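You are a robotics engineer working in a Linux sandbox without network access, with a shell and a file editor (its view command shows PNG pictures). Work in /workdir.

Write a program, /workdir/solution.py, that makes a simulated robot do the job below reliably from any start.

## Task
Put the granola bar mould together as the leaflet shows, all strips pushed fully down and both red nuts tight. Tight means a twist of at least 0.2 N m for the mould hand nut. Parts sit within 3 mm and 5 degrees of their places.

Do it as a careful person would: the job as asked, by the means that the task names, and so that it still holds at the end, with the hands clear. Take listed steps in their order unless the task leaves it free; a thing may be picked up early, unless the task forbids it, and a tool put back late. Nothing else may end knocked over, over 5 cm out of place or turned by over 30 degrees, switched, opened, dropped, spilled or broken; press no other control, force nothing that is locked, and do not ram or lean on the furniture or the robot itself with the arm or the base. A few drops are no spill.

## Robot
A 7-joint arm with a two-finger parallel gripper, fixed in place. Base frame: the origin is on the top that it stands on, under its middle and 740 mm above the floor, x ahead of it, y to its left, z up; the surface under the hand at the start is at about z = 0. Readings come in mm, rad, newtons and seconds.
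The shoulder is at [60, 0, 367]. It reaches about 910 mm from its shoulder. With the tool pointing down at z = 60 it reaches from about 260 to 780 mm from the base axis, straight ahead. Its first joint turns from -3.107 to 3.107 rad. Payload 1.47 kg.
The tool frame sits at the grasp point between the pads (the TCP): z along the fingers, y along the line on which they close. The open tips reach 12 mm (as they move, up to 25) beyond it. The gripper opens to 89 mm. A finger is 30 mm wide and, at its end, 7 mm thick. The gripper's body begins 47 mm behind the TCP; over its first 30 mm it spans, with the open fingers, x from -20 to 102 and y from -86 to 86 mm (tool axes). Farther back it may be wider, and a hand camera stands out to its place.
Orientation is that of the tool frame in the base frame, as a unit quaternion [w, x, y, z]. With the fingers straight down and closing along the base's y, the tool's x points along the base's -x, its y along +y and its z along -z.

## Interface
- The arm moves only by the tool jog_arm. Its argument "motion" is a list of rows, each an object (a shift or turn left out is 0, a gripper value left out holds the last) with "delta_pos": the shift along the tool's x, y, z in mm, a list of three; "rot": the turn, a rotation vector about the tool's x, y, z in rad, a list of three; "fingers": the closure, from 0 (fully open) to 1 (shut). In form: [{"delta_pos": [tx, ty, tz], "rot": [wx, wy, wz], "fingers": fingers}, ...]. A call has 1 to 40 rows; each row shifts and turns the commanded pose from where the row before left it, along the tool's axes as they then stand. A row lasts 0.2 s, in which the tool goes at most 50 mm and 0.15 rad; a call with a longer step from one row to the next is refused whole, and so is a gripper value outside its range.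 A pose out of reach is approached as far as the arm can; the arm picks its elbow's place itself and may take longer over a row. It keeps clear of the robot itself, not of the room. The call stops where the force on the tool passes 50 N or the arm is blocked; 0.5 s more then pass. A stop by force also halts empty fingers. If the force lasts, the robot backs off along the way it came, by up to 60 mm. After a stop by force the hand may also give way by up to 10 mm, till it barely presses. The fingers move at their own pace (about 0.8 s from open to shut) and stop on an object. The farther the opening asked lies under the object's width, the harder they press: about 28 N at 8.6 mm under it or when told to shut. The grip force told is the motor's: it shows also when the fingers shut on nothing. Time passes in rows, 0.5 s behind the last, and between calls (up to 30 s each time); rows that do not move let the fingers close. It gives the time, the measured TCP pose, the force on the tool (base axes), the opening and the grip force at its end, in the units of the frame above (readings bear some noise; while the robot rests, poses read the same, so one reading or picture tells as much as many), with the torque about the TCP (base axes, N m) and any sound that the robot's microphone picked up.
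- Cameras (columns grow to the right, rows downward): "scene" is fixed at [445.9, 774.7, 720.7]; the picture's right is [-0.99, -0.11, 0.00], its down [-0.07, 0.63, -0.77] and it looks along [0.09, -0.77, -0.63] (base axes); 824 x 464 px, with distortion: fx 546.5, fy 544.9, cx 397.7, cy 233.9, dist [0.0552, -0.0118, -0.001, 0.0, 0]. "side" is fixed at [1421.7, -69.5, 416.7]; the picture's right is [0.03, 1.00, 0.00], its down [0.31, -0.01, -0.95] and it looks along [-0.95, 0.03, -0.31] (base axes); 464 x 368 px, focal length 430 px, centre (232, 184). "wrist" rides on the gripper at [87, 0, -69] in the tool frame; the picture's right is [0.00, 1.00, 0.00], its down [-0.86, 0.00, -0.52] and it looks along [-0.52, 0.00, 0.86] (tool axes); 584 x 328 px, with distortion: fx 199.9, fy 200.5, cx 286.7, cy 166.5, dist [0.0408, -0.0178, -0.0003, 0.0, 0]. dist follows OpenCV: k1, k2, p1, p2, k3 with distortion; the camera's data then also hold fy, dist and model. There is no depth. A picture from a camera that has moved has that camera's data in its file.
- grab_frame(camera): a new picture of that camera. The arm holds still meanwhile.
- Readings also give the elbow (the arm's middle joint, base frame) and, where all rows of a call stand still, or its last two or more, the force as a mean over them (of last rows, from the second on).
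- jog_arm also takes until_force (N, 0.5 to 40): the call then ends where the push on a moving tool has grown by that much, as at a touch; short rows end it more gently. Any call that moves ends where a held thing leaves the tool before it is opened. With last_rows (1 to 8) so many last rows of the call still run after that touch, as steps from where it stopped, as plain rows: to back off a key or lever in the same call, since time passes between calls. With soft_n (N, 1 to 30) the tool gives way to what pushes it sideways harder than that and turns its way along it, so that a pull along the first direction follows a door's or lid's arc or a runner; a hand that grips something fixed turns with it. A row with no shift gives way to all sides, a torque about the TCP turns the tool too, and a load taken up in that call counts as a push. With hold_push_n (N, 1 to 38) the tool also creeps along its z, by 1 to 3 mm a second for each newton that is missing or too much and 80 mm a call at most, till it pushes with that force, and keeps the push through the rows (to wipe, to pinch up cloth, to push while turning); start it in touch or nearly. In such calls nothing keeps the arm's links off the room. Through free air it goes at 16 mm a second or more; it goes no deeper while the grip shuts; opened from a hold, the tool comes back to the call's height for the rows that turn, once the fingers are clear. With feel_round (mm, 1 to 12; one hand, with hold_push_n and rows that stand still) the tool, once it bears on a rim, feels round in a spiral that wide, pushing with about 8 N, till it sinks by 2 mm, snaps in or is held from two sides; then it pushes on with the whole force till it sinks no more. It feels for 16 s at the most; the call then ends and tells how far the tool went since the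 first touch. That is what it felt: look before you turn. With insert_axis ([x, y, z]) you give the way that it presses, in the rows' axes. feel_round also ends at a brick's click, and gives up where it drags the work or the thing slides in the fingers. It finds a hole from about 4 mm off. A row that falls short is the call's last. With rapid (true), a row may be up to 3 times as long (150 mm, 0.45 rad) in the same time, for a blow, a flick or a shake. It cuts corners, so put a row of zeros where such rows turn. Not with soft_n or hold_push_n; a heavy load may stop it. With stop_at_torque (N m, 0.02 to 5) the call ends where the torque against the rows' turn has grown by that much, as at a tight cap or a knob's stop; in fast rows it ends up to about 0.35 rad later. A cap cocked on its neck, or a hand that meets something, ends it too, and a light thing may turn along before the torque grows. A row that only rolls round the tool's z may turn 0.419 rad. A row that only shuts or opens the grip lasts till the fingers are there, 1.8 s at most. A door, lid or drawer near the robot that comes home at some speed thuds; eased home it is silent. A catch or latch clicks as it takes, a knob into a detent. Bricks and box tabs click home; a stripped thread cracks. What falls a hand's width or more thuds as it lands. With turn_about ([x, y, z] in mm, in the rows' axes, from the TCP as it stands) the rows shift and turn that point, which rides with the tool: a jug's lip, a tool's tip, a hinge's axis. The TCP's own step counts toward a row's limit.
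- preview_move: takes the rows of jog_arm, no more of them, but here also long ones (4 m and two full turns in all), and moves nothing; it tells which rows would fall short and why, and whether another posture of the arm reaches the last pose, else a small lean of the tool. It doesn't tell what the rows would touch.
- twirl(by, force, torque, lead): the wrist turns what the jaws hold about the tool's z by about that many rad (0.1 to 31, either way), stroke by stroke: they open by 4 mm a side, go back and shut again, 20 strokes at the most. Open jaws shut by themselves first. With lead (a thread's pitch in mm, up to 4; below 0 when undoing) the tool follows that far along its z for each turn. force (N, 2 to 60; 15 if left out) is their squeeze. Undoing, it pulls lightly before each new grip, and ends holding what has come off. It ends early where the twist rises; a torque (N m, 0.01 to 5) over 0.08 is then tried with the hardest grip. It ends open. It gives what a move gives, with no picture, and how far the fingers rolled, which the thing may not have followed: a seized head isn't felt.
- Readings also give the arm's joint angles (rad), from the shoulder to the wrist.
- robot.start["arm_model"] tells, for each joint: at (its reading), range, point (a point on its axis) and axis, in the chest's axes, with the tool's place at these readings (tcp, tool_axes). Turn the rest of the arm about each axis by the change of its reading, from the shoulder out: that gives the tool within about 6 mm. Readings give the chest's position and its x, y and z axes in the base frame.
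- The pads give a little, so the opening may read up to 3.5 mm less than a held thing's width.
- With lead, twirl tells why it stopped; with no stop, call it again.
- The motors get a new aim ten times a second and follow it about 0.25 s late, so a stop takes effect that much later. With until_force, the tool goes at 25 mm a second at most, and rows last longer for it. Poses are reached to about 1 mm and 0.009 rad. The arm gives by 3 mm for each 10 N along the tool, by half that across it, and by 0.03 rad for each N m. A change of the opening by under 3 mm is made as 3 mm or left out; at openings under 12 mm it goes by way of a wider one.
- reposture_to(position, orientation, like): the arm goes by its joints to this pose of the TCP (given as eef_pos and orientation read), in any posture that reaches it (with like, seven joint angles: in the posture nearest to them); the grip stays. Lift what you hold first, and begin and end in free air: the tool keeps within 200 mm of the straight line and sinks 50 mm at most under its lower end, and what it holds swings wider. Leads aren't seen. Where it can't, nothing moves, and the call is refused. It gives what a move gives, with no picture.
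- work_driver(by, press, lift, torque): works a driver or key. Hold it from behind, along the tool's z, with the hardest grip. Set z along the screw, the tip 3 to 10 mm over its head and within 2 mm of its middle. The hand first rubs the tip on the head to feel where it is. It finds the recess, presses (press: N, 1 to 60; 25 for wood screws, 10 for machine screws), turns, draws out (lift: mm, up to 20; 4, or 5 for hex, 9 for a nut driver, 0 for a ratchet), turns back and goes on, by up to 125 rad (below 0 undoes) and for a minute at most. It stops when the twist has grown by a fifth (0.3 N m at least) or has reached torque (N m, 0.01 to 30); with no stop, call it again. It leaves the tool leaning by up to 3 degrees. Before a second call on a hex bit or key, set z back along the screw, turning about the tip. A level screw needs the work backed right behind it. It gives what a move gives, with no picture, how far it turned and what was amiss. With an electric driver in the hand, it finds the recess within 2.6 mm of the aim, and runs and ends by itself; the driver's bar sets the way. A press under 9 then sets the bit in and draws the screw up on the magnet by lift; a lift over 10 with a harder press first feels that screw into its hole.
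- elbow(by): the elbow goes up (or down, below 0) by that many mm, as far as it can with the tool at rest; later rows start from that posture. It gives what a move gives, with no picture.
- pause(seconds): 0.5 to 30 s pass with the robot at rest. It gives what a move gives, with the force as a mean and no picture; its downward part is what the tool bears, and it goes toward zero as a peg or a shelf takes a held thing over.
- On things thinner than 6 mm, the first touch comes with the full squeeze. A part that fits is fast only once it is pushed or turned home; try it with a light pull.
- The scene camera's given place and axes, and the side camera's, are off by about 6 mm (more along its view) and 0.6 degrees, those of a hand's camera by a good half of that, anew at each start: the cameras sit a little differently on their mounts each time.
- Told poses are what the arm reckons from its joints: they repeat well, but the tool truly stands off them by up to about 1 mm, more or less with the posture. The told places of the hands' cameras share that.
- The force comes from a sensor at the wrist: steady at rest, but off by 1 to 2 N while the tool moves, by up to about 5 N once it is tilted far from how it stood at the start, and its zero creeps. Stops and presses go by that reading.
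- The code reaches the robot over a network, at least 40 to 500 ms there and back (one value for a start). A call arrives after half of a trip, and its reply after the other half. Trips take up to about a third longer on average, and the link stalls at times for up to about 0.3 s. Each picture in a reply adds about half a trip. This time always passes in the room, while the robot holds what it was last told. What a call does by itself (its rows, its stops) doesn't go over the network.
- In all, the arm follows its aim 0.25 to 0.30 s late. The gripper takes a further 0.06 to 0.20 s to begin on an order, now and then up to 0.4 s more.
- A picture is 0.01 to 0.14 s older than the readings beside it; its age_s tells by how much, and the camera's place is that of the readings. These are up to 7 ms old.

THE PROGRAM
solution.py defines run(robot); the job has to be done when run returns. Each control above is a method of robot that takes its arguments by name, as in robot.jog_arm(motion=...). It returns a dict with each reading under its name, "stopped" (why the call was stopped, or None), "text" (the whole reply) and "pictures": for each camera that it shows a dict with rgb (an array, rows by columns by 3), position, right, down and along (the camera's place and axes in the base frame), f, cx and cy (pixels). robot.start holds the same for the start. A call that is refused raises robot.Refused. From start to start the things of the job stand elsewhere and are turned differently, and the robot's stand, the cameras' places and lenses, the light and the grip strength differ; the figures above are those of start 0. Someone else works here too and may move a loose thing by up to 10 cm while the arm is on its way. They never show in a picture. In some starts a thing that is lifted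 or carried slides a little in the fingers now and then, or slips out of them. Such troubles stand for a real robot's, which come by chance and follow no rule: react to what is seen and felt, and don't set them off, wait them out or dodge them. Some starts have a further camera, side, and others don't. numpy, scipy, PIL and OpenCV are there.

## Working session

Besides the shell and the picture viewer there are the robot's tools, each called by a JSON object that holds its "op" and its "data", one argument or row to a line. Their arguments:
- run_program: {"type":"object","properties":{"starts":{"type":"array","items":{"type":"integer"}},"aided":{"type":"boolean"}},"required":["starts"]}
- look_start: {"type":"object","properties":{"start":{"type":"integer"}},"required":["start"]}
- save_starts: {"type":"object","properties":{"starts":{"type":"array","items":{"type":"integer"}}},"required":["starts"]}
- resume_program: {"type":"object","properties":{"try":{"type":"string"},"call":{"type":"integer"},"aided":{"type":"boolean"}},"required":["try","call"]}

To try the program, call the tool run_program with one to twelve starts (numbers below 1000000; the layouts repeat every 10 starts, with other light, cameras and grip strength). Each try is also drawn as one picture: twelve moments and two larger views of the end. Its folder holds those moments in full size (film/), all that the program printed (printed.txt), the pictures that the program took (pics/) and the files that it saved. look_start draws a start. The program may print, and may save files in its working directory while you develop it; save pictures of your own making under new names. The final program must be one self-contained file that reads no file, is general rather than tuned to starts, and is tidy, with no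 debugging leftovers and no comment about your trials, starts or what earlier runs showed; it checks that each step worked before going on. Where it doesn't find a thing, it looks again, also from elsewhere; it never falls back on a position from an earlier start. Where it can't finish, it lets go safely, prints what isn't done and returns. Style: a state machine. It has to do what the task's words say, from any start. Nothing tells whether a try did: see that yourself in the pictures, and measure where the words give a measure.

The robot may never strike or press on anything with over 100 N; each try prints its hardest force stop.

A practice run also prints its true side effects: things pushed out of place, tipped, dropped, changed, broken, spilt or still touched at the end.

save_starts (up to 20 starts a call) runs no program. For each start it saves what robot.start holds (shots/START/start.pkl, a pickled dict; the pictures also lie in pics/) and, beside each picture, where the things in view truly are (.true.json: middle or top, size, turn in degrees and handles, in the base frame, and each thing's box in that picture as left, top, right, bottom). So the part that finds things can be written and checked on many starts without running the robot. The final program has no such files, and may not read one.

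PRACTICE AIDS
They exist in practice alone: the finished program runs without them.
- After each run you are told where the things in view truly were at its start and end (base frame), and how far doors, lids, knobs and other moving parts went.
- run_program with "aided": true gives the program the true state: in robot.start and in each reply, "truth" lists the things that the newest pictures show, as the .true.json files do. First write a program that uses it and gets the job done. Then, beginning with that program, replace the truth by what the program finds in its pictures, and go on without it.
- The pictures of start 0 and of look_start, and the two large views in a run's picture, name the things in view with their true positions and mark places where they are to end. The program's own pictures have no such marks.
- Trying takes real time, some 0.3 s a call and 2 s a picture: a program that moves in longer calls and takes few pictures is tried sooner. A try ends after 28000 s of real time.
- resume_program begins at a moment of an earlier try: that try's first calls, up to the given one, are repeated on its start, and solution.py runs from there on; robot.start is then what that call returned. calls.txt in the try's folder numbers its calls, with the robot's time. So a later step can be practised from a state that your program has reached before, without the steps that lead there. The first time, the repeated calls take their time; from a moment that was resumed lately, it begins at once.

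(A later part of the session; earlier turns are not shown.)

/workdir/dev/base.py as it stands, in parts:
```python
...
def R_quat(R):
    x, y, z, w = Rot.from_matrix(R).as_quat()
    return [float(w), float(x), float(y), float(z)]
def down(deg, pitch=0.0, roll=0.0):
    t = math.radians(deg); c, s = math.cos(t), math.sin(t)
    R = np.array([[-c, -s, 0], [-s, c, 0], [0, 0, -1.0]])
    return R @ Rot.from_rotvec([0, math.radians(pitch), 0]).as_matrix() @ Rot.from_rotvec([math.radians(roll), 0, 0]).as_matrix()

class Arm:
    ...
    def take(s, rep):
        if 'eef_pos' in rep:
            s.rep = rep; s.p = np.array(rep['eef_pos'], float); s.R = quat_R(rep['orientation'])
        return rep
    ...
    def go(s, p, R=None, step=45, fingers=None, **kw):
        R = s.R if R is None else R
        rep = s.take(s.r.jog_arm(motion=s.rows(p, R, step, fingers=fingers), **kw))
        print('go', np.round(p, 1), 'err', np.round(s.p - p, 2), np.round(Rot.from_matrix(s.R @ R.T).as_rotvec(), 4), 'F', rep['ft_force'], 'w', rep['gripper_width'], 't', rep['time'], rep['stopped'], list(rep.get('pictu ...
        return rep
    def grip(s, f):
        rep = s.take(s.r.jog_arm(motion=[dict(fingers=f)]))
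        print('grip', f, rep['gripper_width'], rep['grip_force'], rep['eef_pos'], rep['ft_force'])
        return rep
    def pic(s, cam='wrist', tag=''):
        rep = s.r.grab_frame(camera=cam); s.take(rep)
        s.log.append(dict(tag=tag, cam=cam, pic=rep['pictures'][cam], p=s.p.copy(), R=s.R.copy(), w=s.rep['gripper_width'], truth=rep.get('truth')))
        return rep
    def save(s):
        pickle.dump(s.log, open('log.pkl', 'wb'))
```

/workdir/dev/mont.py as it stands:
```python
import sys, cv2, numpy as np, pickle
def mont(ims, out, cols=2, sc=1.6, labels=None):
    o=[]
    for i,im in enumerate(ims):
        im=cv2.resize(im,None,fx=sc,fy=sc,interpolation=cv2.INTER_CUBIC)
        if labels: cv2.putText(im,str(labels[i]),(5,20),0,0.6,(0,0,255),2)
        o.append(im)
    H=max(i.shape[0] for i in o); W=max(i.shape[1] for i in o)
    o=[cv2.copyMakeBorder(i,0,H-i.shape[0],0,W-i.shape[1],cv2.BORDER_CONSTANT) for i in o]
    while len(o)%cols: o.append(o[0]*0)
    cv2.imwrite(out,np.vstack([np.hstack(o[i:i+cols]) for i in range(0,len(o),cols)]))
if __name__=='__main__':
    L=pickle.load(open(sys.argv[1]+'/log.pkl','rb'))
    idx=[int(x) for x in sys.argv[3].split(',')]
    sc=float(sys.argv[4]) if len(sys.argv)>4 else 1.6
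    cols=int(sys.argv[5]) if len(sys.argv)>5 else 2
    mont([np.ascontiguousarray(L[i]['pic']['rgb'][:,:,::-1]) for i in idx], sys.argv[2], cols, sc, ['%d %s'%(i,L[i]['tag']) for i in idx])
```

View /workdir/v/a.png

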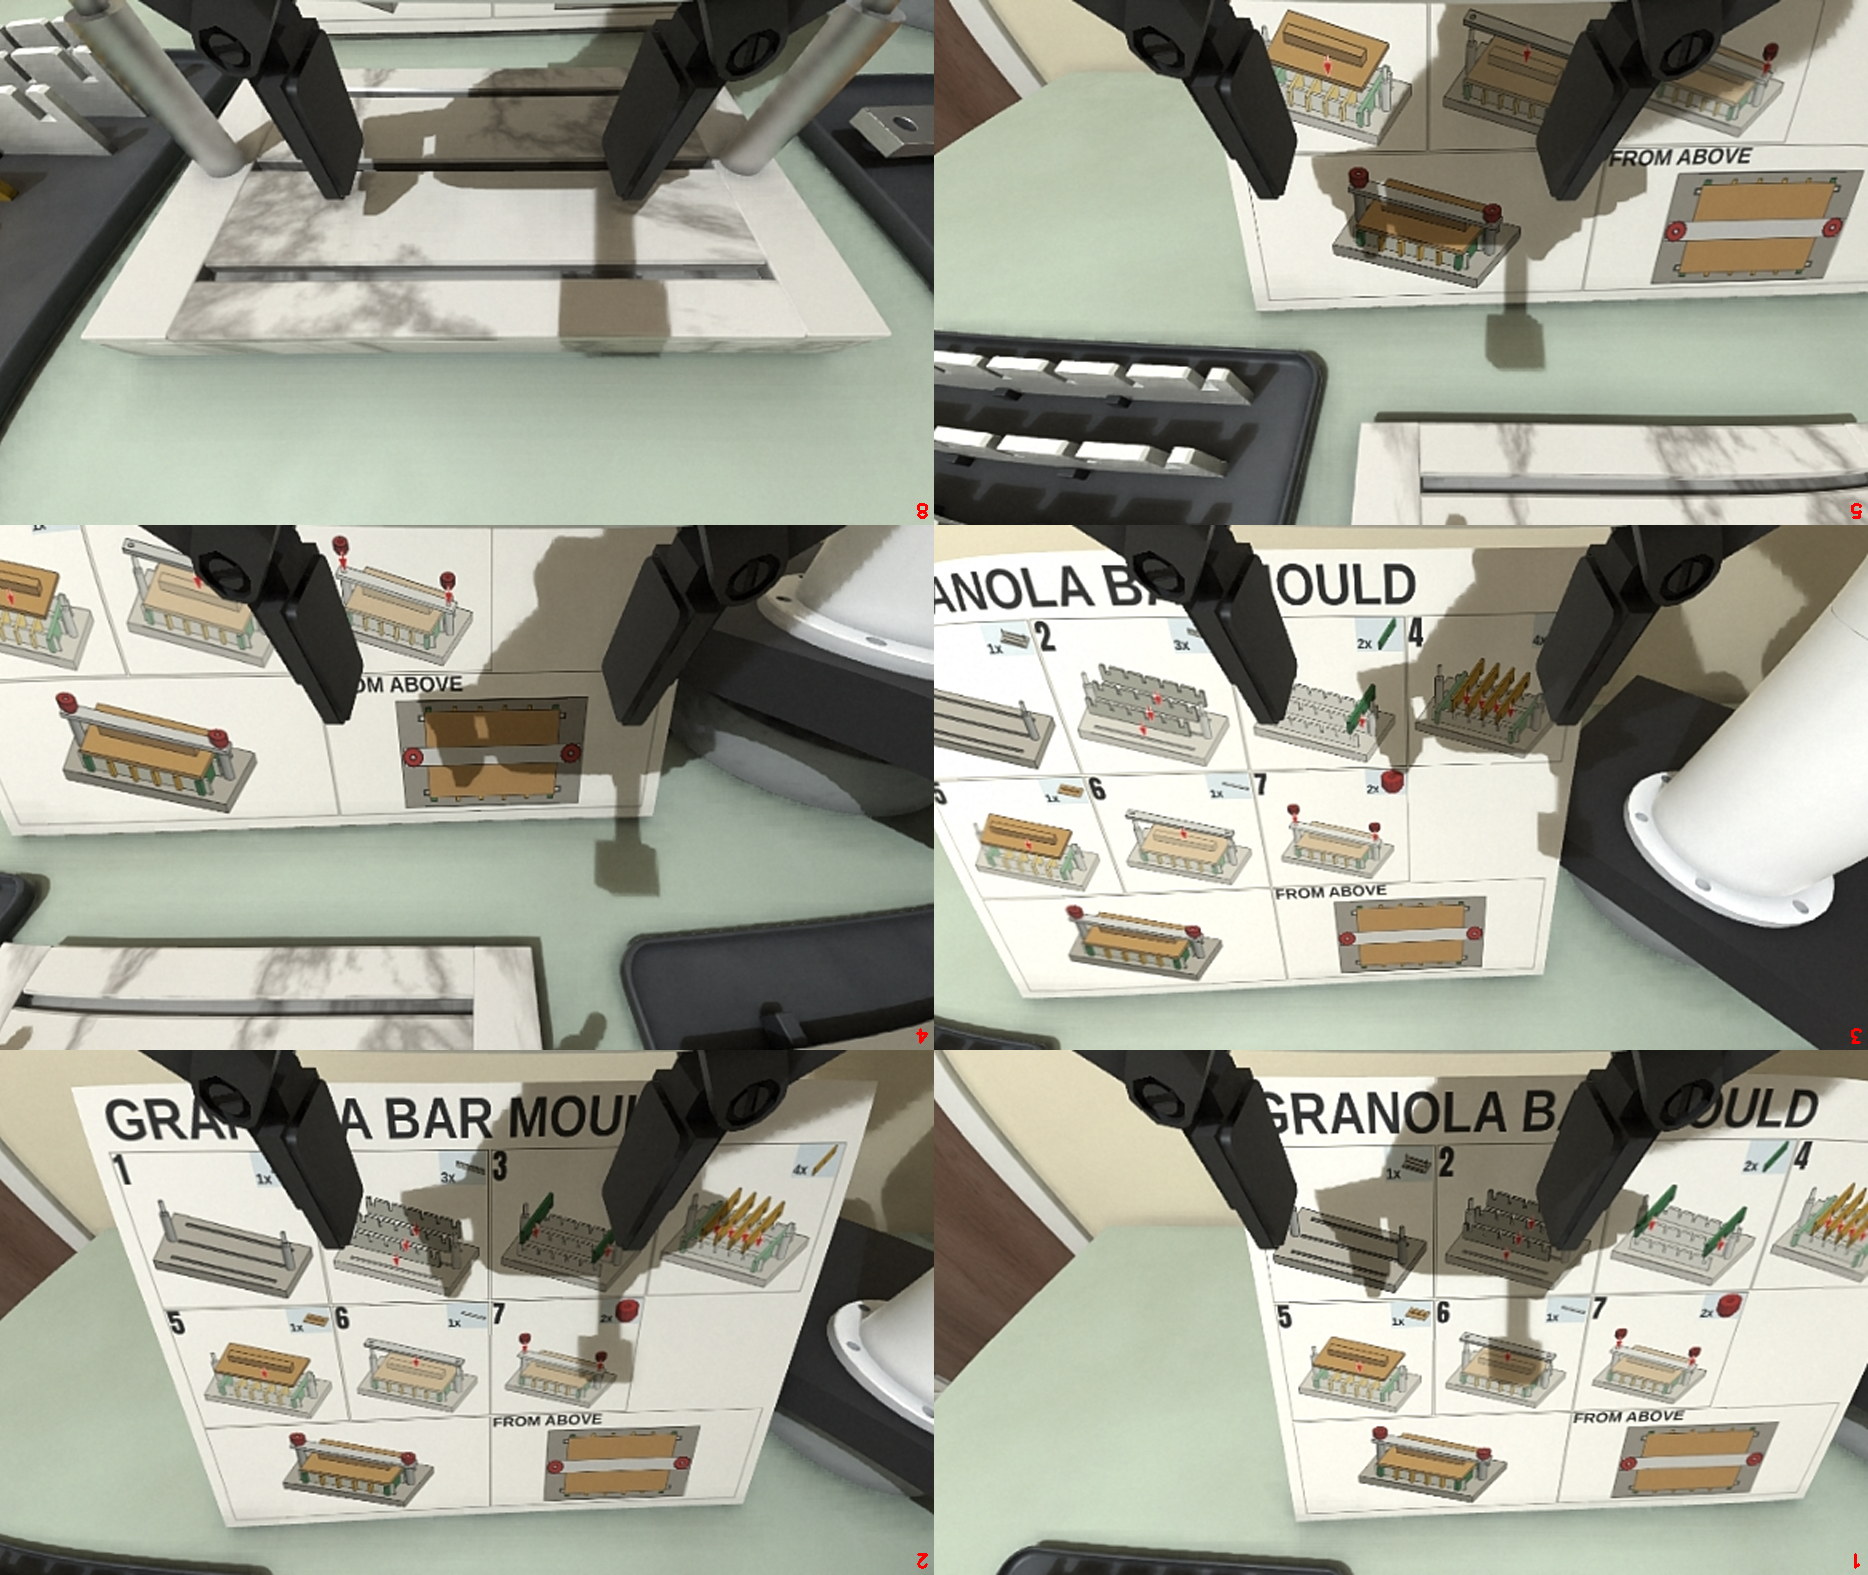

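View /workdir/v/b.png

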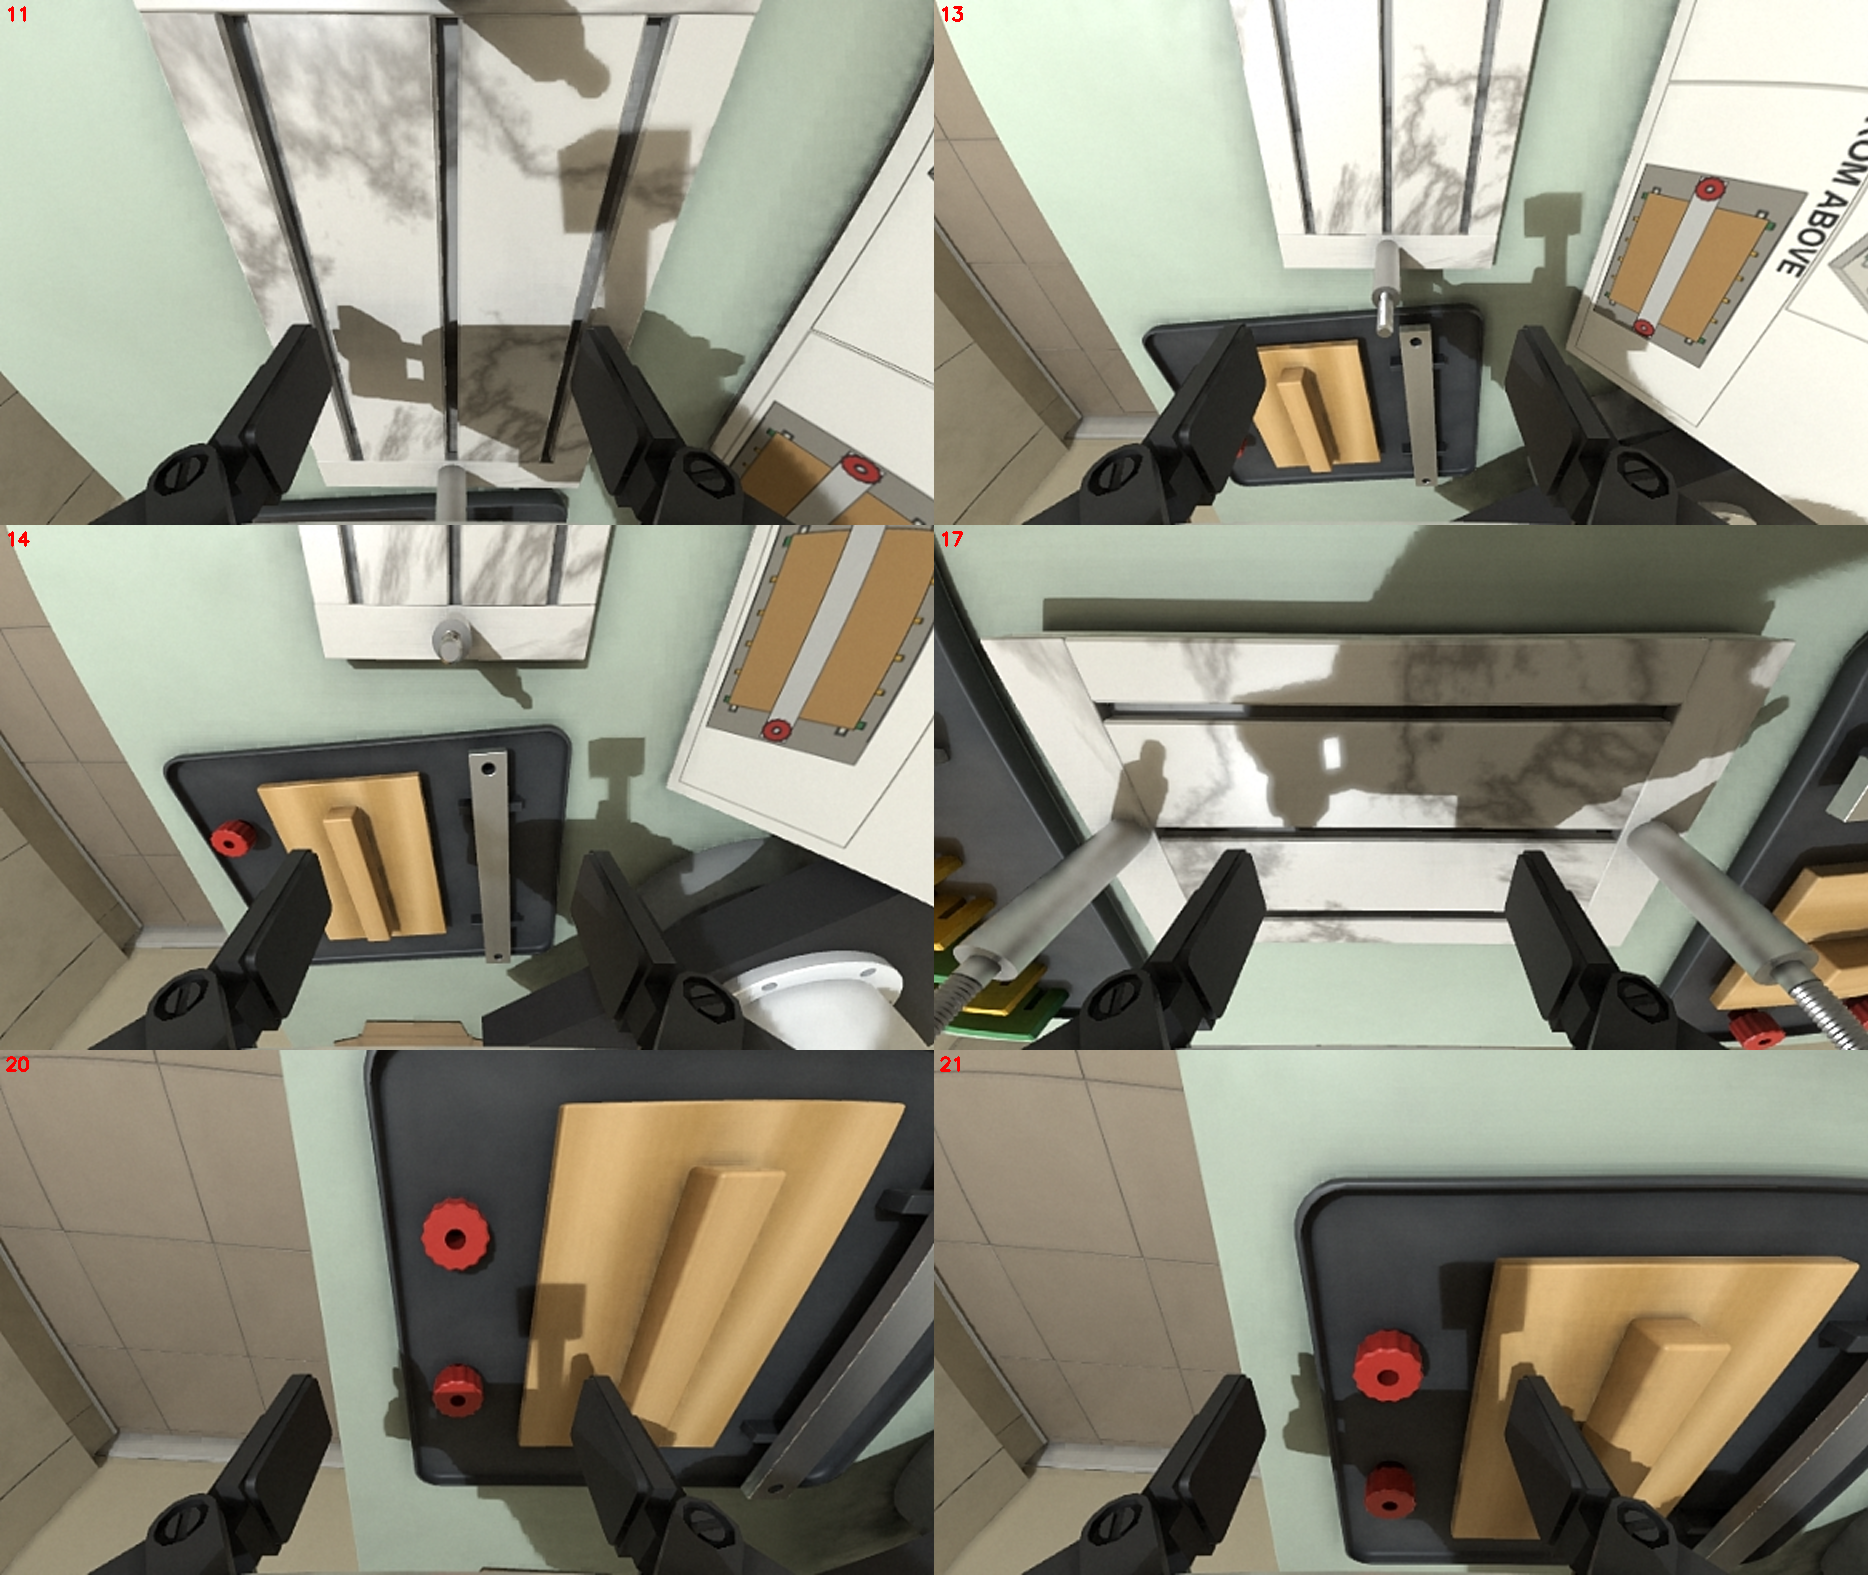

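View /workdir/v/c.png

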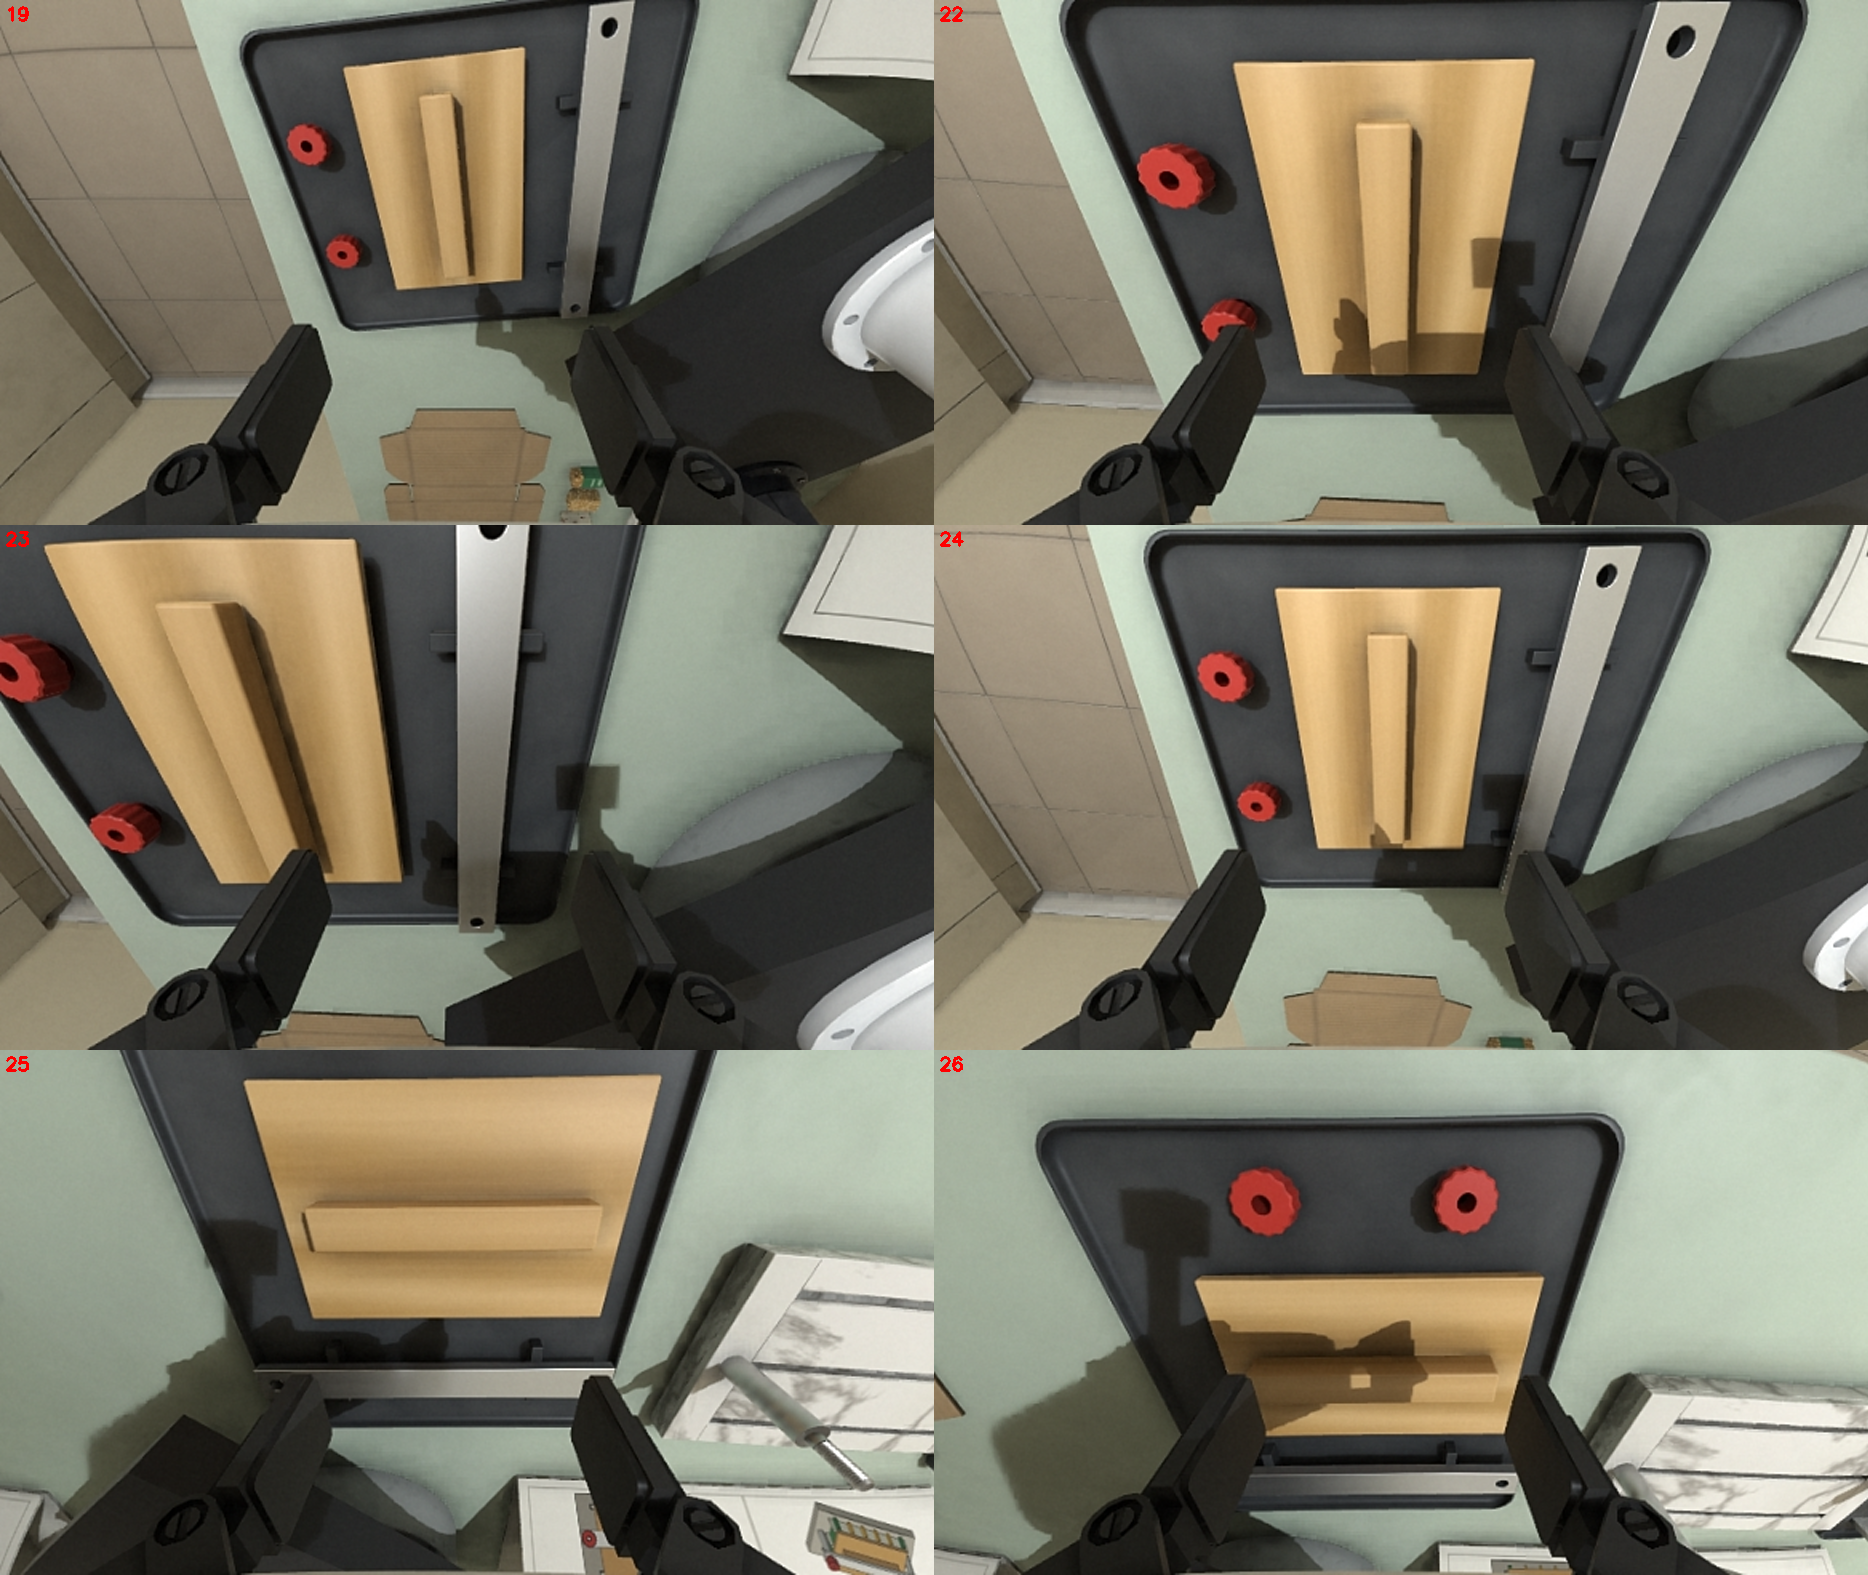

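```bash
cd /workdir; cat > dev/geo.py <<'EOF'
import sys, cv2, numpy as np, pickle, math
from scipy.spatial.transform import Rotation as Rot
sys.path.insert(0,'/workdir/dev')
from mont import mont
np.set_printoptions(precision=3, suppress=True, linewidth=160)
def camRt(pic, cal=None):
    R=np.array([pic['right'],pic['down'],pic['along']],float).T
    u,_,vt=np.linalg.svd(R); R=u@vt
    t=np.array(pic['position'],float)
    if cal is not None:
        t=t+R@cal[:3]; R=R@Rot.from_rotvec(cal[3:6]).as_matrix()
    return R,t
def proj(pic,P,cal=None):
    R,t=camRt(pic,cal)
    Q=(np.asarray(P,float)-t)@R
    x=Q[...,0]/Q[...,2]; y=Q[...,1]/Q[...,2]
    k1,k2,p1,p2,k3=pic.get('dist',[0]*5)
    r2=x*x+y*y; g=1+k1*r2+k2*r2*r2
    xd=x*g+2*p1*x*y+p2*(r2+2*x*x); yd=y*g+p1*(r2+2*y*y)+2*p2*x*y
    s=1+(cal[6] if cal is not None and len(cal)>6 else 0)
    uv=np.stack([pic['f']*s*xd+pic['cx'],pic.get('fy',pic['f'])*s*yd+pic['cy']],-1)
    uv[(Q[...,2]<5)|(r2>3.2)]=-1e4
    return uv
def frame(c,yaw):
    t=math.radians(yaw); return np.array([[math.cos(t),-math.sin(t),0],[math.sin(t),math.cos(t),0],[0,0,1.]]),np.array(c,float)
def rect(pic,o,a,b,ra,rb,res,cal=None):
    A,B=np.meshgrid(np.arange(ra[0],ra[1],res),np.arange(rb[1],rb[0],-res))
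    P=o+A[...,None]*a+B[...,None]*b
    uv=proj(pic,P,cal).astype(np.float32)
    return cv2.remap(np.ascontiguousarray(pic['rgb'][:,:,::-1]),uv[...,0],uv[...,1],cv2.INTER_CUBIC)
def grid(im,ra,rb,res,st=10):
    for a in np.arange(math.ceil(ra[0]/st)*st,ra[1],st):
        x=int(round((a-ra[0])/res)); cv2.line(im,(x,0),(x,8 if a%50 else 16),(0,0,255),1)
        if a%50==0: cv2.putText(im,'%d'%a,(x+2,26),0,0.4,(0,0,255),1)
    for b in np.arange(math.ceil(rb[0]/st)*st,rb[1],st):
        y=int(round((rb[1]-b)/res)); cv2.line(im,(0,y),(8 if b%50 else 16,y),(0,0,255),1)
        if b%50==0: cv2.putText(im,'%d'%b,(18,y+4),0,0.4,(0,0,255),1)
    return im
def load(r): return pickle.load(open('/workdir/runs/%s/log.pkl'%r,'rb'))
EOF
python3 - <<'EOF'
import sys; sys.path.insert(0,'dev')
from geo import *
L=load('003_start0'); L2=load('002_start0')
F,o=frame([463,-74,0],135)
ims=[]
for e in [L[9],L[10],L[16],L[11]]:
    ims.append(grid(rect(e['pic'],o+[0,0,20],F[:,0],F[:,1],(-140,140),(-90,90),0.33),(-140,140),(-90,90),0.33))
for e in [L2[9],L[16]]:
    ims.append(grid(rect(e['pic'],o,F[:,0],F[:,2],(-140,140),(-20,130),0.33),(-140,140),(-20,130),0.33))
mont(ims,'v/a.png',2,1)
for e in L[:12]:
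    R,t=camRt(e['pic']); print(e['R'].T@(t-e['p']), (e['R'].T@R).ravel())
EOF
```

```text
[ 87.861   0.04  -71.237] [-0.    -0.855 -0.518  1.     0.    -0.001  0.001 -0.518  0.855]
[ 86.817   0.093 -71.827] [-0.    -0.857 -0.516  1.    -0.001  0.    -0.001 -0.516  0.857]
[ 87.199   0.448 -71.692] [-0.001 -0.857 -0.516  1.    -0.001  0.    -0.001 -0.516  0.857]
[ 87.08    0.78  -71.814] [-0.001 -0.856 -0.516  1.     0.001 -0.004  0.004 -0.516  0.856]
[ 86.998   0.328 -71.841] [-0.001 -0.858 -0.514  1.    -0.002  0.001 -0.002 -0.514  0.858]
[ 87.112   0.589 -71.373] [-0.001 -0.857 -0.516  1.    -0.001  0.    -0.001 -0.516  0.857]
[ 87.153   0.247 -71.712] [ 0.001 -0.855 -0.518  1.     0.001 -0.001  0.001 -0.518  0.855]
[ 86.815   0.65  -72.135] [-0.001 -0.857 -0.515  1.    -0.002  0.    -0.001 -0.515  0.857]
[ 87.389  -0.173 -70.563] [ 0.001 -0.856 -0.516  1.     0.001  0.001 -0.    -0.516  0.856]
[ 87.194   0.352 -71.605] [-0.001 -0.856 -0.516  1.    -0.001 -0.001  0.001 -0.516  0.856]
[ 87.448   0.53  -71.759] [ 0.001 -0.855 -0.518  1.     0.002 -0.001  0.002 -0.518  0.855]
[ 87.245   0.857 -71.34 ] [-0.002 -0.856 -0.517  1.    -0.    -0.003  0.002 -0.517  0.856]
```

View /workdir/v/a.png

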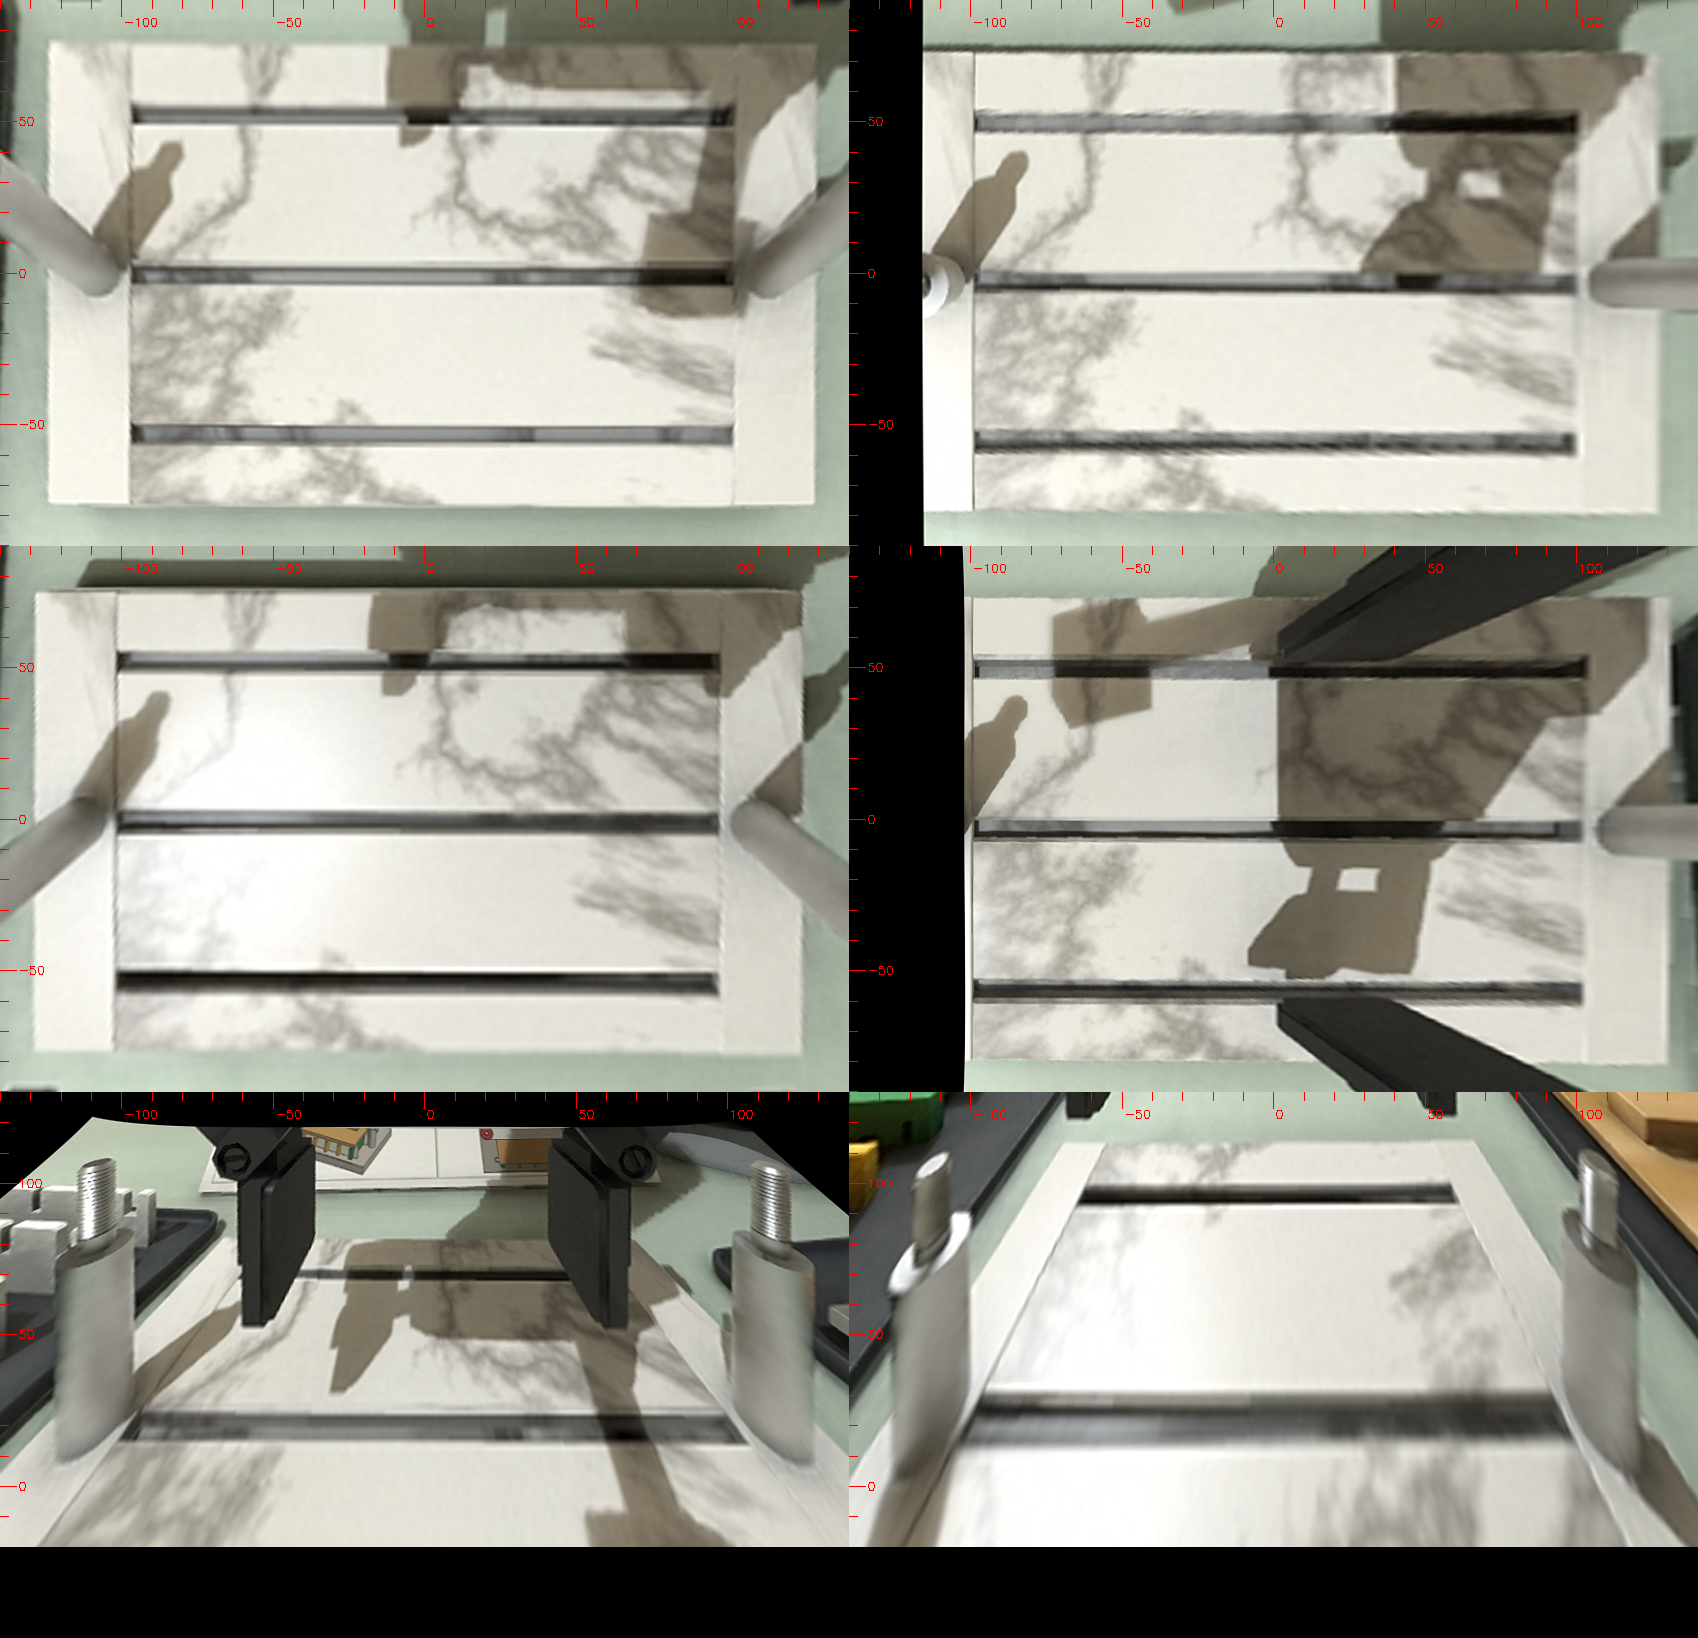

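```bash
cd /workdir; cat > dev/e3.py <<'EOF'
np.set_printoptions(precision=4, suppress=True, linewidth=160)
def run(robot):
    a = Arm(robot)
    r = a.go([a.p[0], a.p[1], 380])
    r = a.take(robot.reposture_to(position=[520, -60, 330], orientation=R_quat(down(135)), like=[-0.13, 0.1, 0, 1.9, 0, 1.1, 0.65]))
    cp, cR = np.array([520, -60, 330.]), down(135)
    def show(tag):
        print('%-8s'%tag, 't', a.rep['time'], 'err', np.round(a.p - cp, 2), np.round(Rot.from_matrix(a.R @ cR.T).as_rotvec(), 4), a.rep['joint angles'], a.rep['ft_force'], a.rep['torque'])
    def mv(p, R, extra=0, step=45):
        nonlocal cp, cR
        a.p, a.R = cp, cR
        rows = a.rows(p, R, step) + [dict()] * extra
        cp, cR = np.array(p, float), R
        a.take(robot.jog_arm(motion=rows)); show('move')
    def wait(t=0.5):
        a.take(robot.pause(seconds=t)); show('pause')
    show('repo'); wait(); wait()
    for k in range(2):
        mv([463, -74, 150], down(135)); wait(); wait(); wait(2)
        mv([463, -74, 100], down(135), 3); wait(); wait()
        mv([500, -37, 100], down(135), 3); wait()
        for d in [0.2, 0.4, 0.6, 0.8, 1.0, 1.5, 1.0, 0.5, 0, -0.5, -1]:
            mv([500 + d, -37, 100], down(135))
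        for d in [0.1, 0.2, 0.3, 0.4, 0.3, 0.2, 0.1, 0, -0.1, -0.2]:
            mv([500, -37, 100], down(135 + d))
        for z in [90, 80, 70, 60]:
            mv([500, -37, z], down(135))
        wait()
        mv([463, -74, 200], down(135))
        mv([463, -74, 200], down(225)); wait()
        mv([700, -250, 200], down(135)); wait()
    mv([463, -74, 200], down(135))
    for f in [0.2, 0.4, 0.6, 0.7, 0.75, 0.8, 0.85, 0.9, 1.0, 0.9, 0.8]:
        a.grip(f); a.pic(tag=str(f)); 
        if f in (0.4, 0.8, 1.0): a.pic('side')
    a.grip(1.0)
    # touch the slab with shut fingers
    a.go([463 + 18, -74 + 18, 60], down(135))
    r = a.go([463 + 18, -74 + 18, 20], down(135), until_force=3); print(r['text'])
    a.take(robot.pause(seconds=0.5)); print(a.rep['text'])
    a.go([463 + 18, -74 + 18, 60], down(135))
    a.grip(0.75)
    r = a.go([463 + 18, -74 + 18, 20], down(135), step=2, until_force=3); print(r['text'])
    a.go([463 + 18, -74 + 18, 60], down(135))
    a.grip(0.5)
    a.go([463, -74, 60], down(135))
    r = a.go([463 , -74 , 20], down(135), step=2, until_force=3); print(r['text'])
    a.go([463 , -74 , 160], down(135))
    a.save()
EOF
cat dev/base.py dev/e3.py > solution.py
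```

```text
(no output)
```

{"op": "run_program", "data": {
  "starts": [0]
}}

```text
start 0: the program ran to its end; ended at 152 s after 123 calls; force stops 1, the hardest at 50 N; side effects: none; picture: runs/004_start0/film.png
truly, at the start (base frame, mm): end wall middle [779.0, -174.0, 19.0], turned 132.0 degrees; bar divider middle [756.0, -195.0, 19.0], turned 132.0 degrees; end wall middle [733.0, -216.0, 19.0], turned 132.0 degrees; bar divider middle [710.0, -236.0, 19.0], turned 132.0 degrees; bar divider middle [687.0, -257.0, 19.0], turned 132.0 degrees; bar divider middle [664.0, -278.0, 19.0], turned 132.0 degrees; long rail middle [641.0, -299.0, 22.0], turned 132.0 degrees; long rail middle [618.0, -319.0, 22.0], turned 132.0 degrees; long rail middle [595.0, -340.0, 22.0], turned 132.0 degrees; pressing plate middle [307.0, 192.0, 21.0], turned 140.0 degrees; clamp bar middle [225.0, 117.0, 20.0], turned 140.0 degrees; mould hand nut middle [404.0, 239.0, 14.0], turned 140.0 degrees; mould hand nut middle [335.0, 296.0, 14.0], turned 140.0 degrees; bar mould slab middle [463.0, -74.0, 53.0], turned 135.0 degrees; bar mould leaflet middle [283.0, -246.0, 133.0], turned 137.0 degrees; bar mould fittings tray middle [283.0, 186.0, 8.0], turned 140.0 degrees
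truly, at the end (base frame, mm): end wall middle [779.0, -174.0, 19.0], turned 132.0 degrees; bar divider middle [756.0, -195.0, 19.0], turned 132.0 degrees; end wall middle [733.0, -216.0, 19.0], turned 132.0 degrees; bar divider middle [710.0, -236.0, 19.0], turned 132.0 degrees; bar divider middle [687.0, -257.0, 19.0], turned 132.0 degrees; bar divider middle [664.0, -278.0, 19.0], turned 132.0 degrees; long rail middle [641.0, -299.0, 22.0], turned 132.0 degrees; long rail middle [618.0, -319.0, 22.0], turned 132.0 degrees; long rail middle [595.0, -340.0, 22.0], turned 132.0 degrees; pressing plate middle [307.0, 192.0, 21.0], turned 140.0 degrees; clamp bar middle [225.0, 117.0, 20.0], turned 140.0 degrees; mould hand nut middle [404.0, 239.0, 14.0], turned 140.0 degrees; mould hand nut middle [335.0, 296.0, 14.0], turned 140.0 degrees; bar mould slab middle [463.0, -74.0, 53.0], turned 135.0 degrees; bar mould leaflet middle [283.0, -246.0, 133.0], turned 137.0 degrees; bar mould parts tray middle [687.0, -257.0, 7.0], turned 132.0 degrees
 0.0
joint angles: [0.255, 0.517, -0.314, 2.367, 0.508, 0.314, 0.279]
elbow: [246.1, 32.0, 596.8]
chest position: [-0.1, -0.0, 367.1]
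chest axes: [[1.0, 0.0, 0.0], [0.0, 1.0, 0.0], [0.0, 0.0, 1.0]]
stops so far: 1, the hardest at 50 N
go [481 -56  60] err [-0.7 -0.5 -0.4] [-0.0034 -0.0029  0.0014] F [-0.4, -0.4, -0.3] w 0.0 t 140.1 None []
grip 0.75 22.0 0.0 [480.8, -56.0, 59.6] [-0.4, -0.3, 0.0]
go [481 -56  20] err [ 0.8 -0.1 27.3] [-0.0034 -0.0029  0.0014] F [-0.3, 0.1, 0.4] w 22.0 t 143.8 stopped in row 8: the force on the tool changed by as much as was asked; the commanded pose now lies on the row's line, as far along as the tool got []
time: 143.8
eef_pos: [481.8, -56.1, 47.3]
orientation: [0.001, 0.924, -0.382, 0.002]
ft_force: [-0.3, 0.1, 0.4]
torque: [0.0, -0.04, 0.0]
gripper_width: 22.0
grip_force: 0.1
joint angles: [0.255, 0.515, -0.314, 2.367, 0.503, 0.316, 0.281]
elbow: [245.8, 32.0, 598.0]
joints allow a turn about the tool's z of: [3.142, -4.538]
chest position: [-0.1, -0.0, 367.1]
chest axes: [[1.0, 0.0, 0.0], [0.0, 1.0, 0.0], [0.0, 0.0, 1.0]]
stops so far: 1, the hardest at 50 N
stopped in row 8: the force on the tool changed by as much as was asked; the commanded pose now lies on the row's line, as far along as the tool got
go [481 -56  60] err [-0.9 -0.2  0. ] [ 0.0041  0.0048 -0.0005] F [0.4, 0.1, 0.1] w 22.0 t 144.8 None []
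grip 0.5 44.8 0.0 [479.9, -56.4, 59.8] [-0.2, 0.1, -0.2]
go [463 -74  60] err [ 0.  -0.1  0.2] [ 0.0026  0.0011 -0.0005] F [0.1, -0.3, 0.2] w 44.8 t 147.3 None []
go [463 -74  20] err [ 0.8 -0.2 25.5] [-0.0018  0.0008 -0.0005] F [-0.2, -0.5, 0.7] w 44.8 t 150.1 stopped in row 10: the force on the tool changed by as much as was asked; the commanded pose now lies on the row's line, as far along as the tool got []
time: 150.1
eef_pos: [463.8, -74.2, 45.5]
orientation: [0.001, 0.924, -0.383, 0.0]
ft_force: [-0.2, -0.5, 0.7]
torque: [0.07, 0.02, 0.0]
gripper_width: 44.8
grip_force: 0.0
joint angles: [0.204, 0.492, -0.304, 2.416, 0.517, 0.288, 0.22]
elbow: [241.9, 22.1, 602.0]
joints allow a turn about the tool's z of: [3.316, -4.538]
chest position: [-0.1, -0.0, 367.1]
chest axes: [[1.0, 0.0, 0.0], [0.0, 1.0, 0.0], [0.0, 0.0, 1.0]]
stops so far: 1, the hardest at 50 N
stopped in row 10: the force on the tool changed by as much as was asked; the commanded pose now lies on the row's line, as far along as the tool got
go [463 -74 160] err [-1.2  0.3  0.4] [-0.0026 -0.0011 -0.0005] F [-0.1, -0.3, 0.1] w 44.8 t 151.6 None []
```

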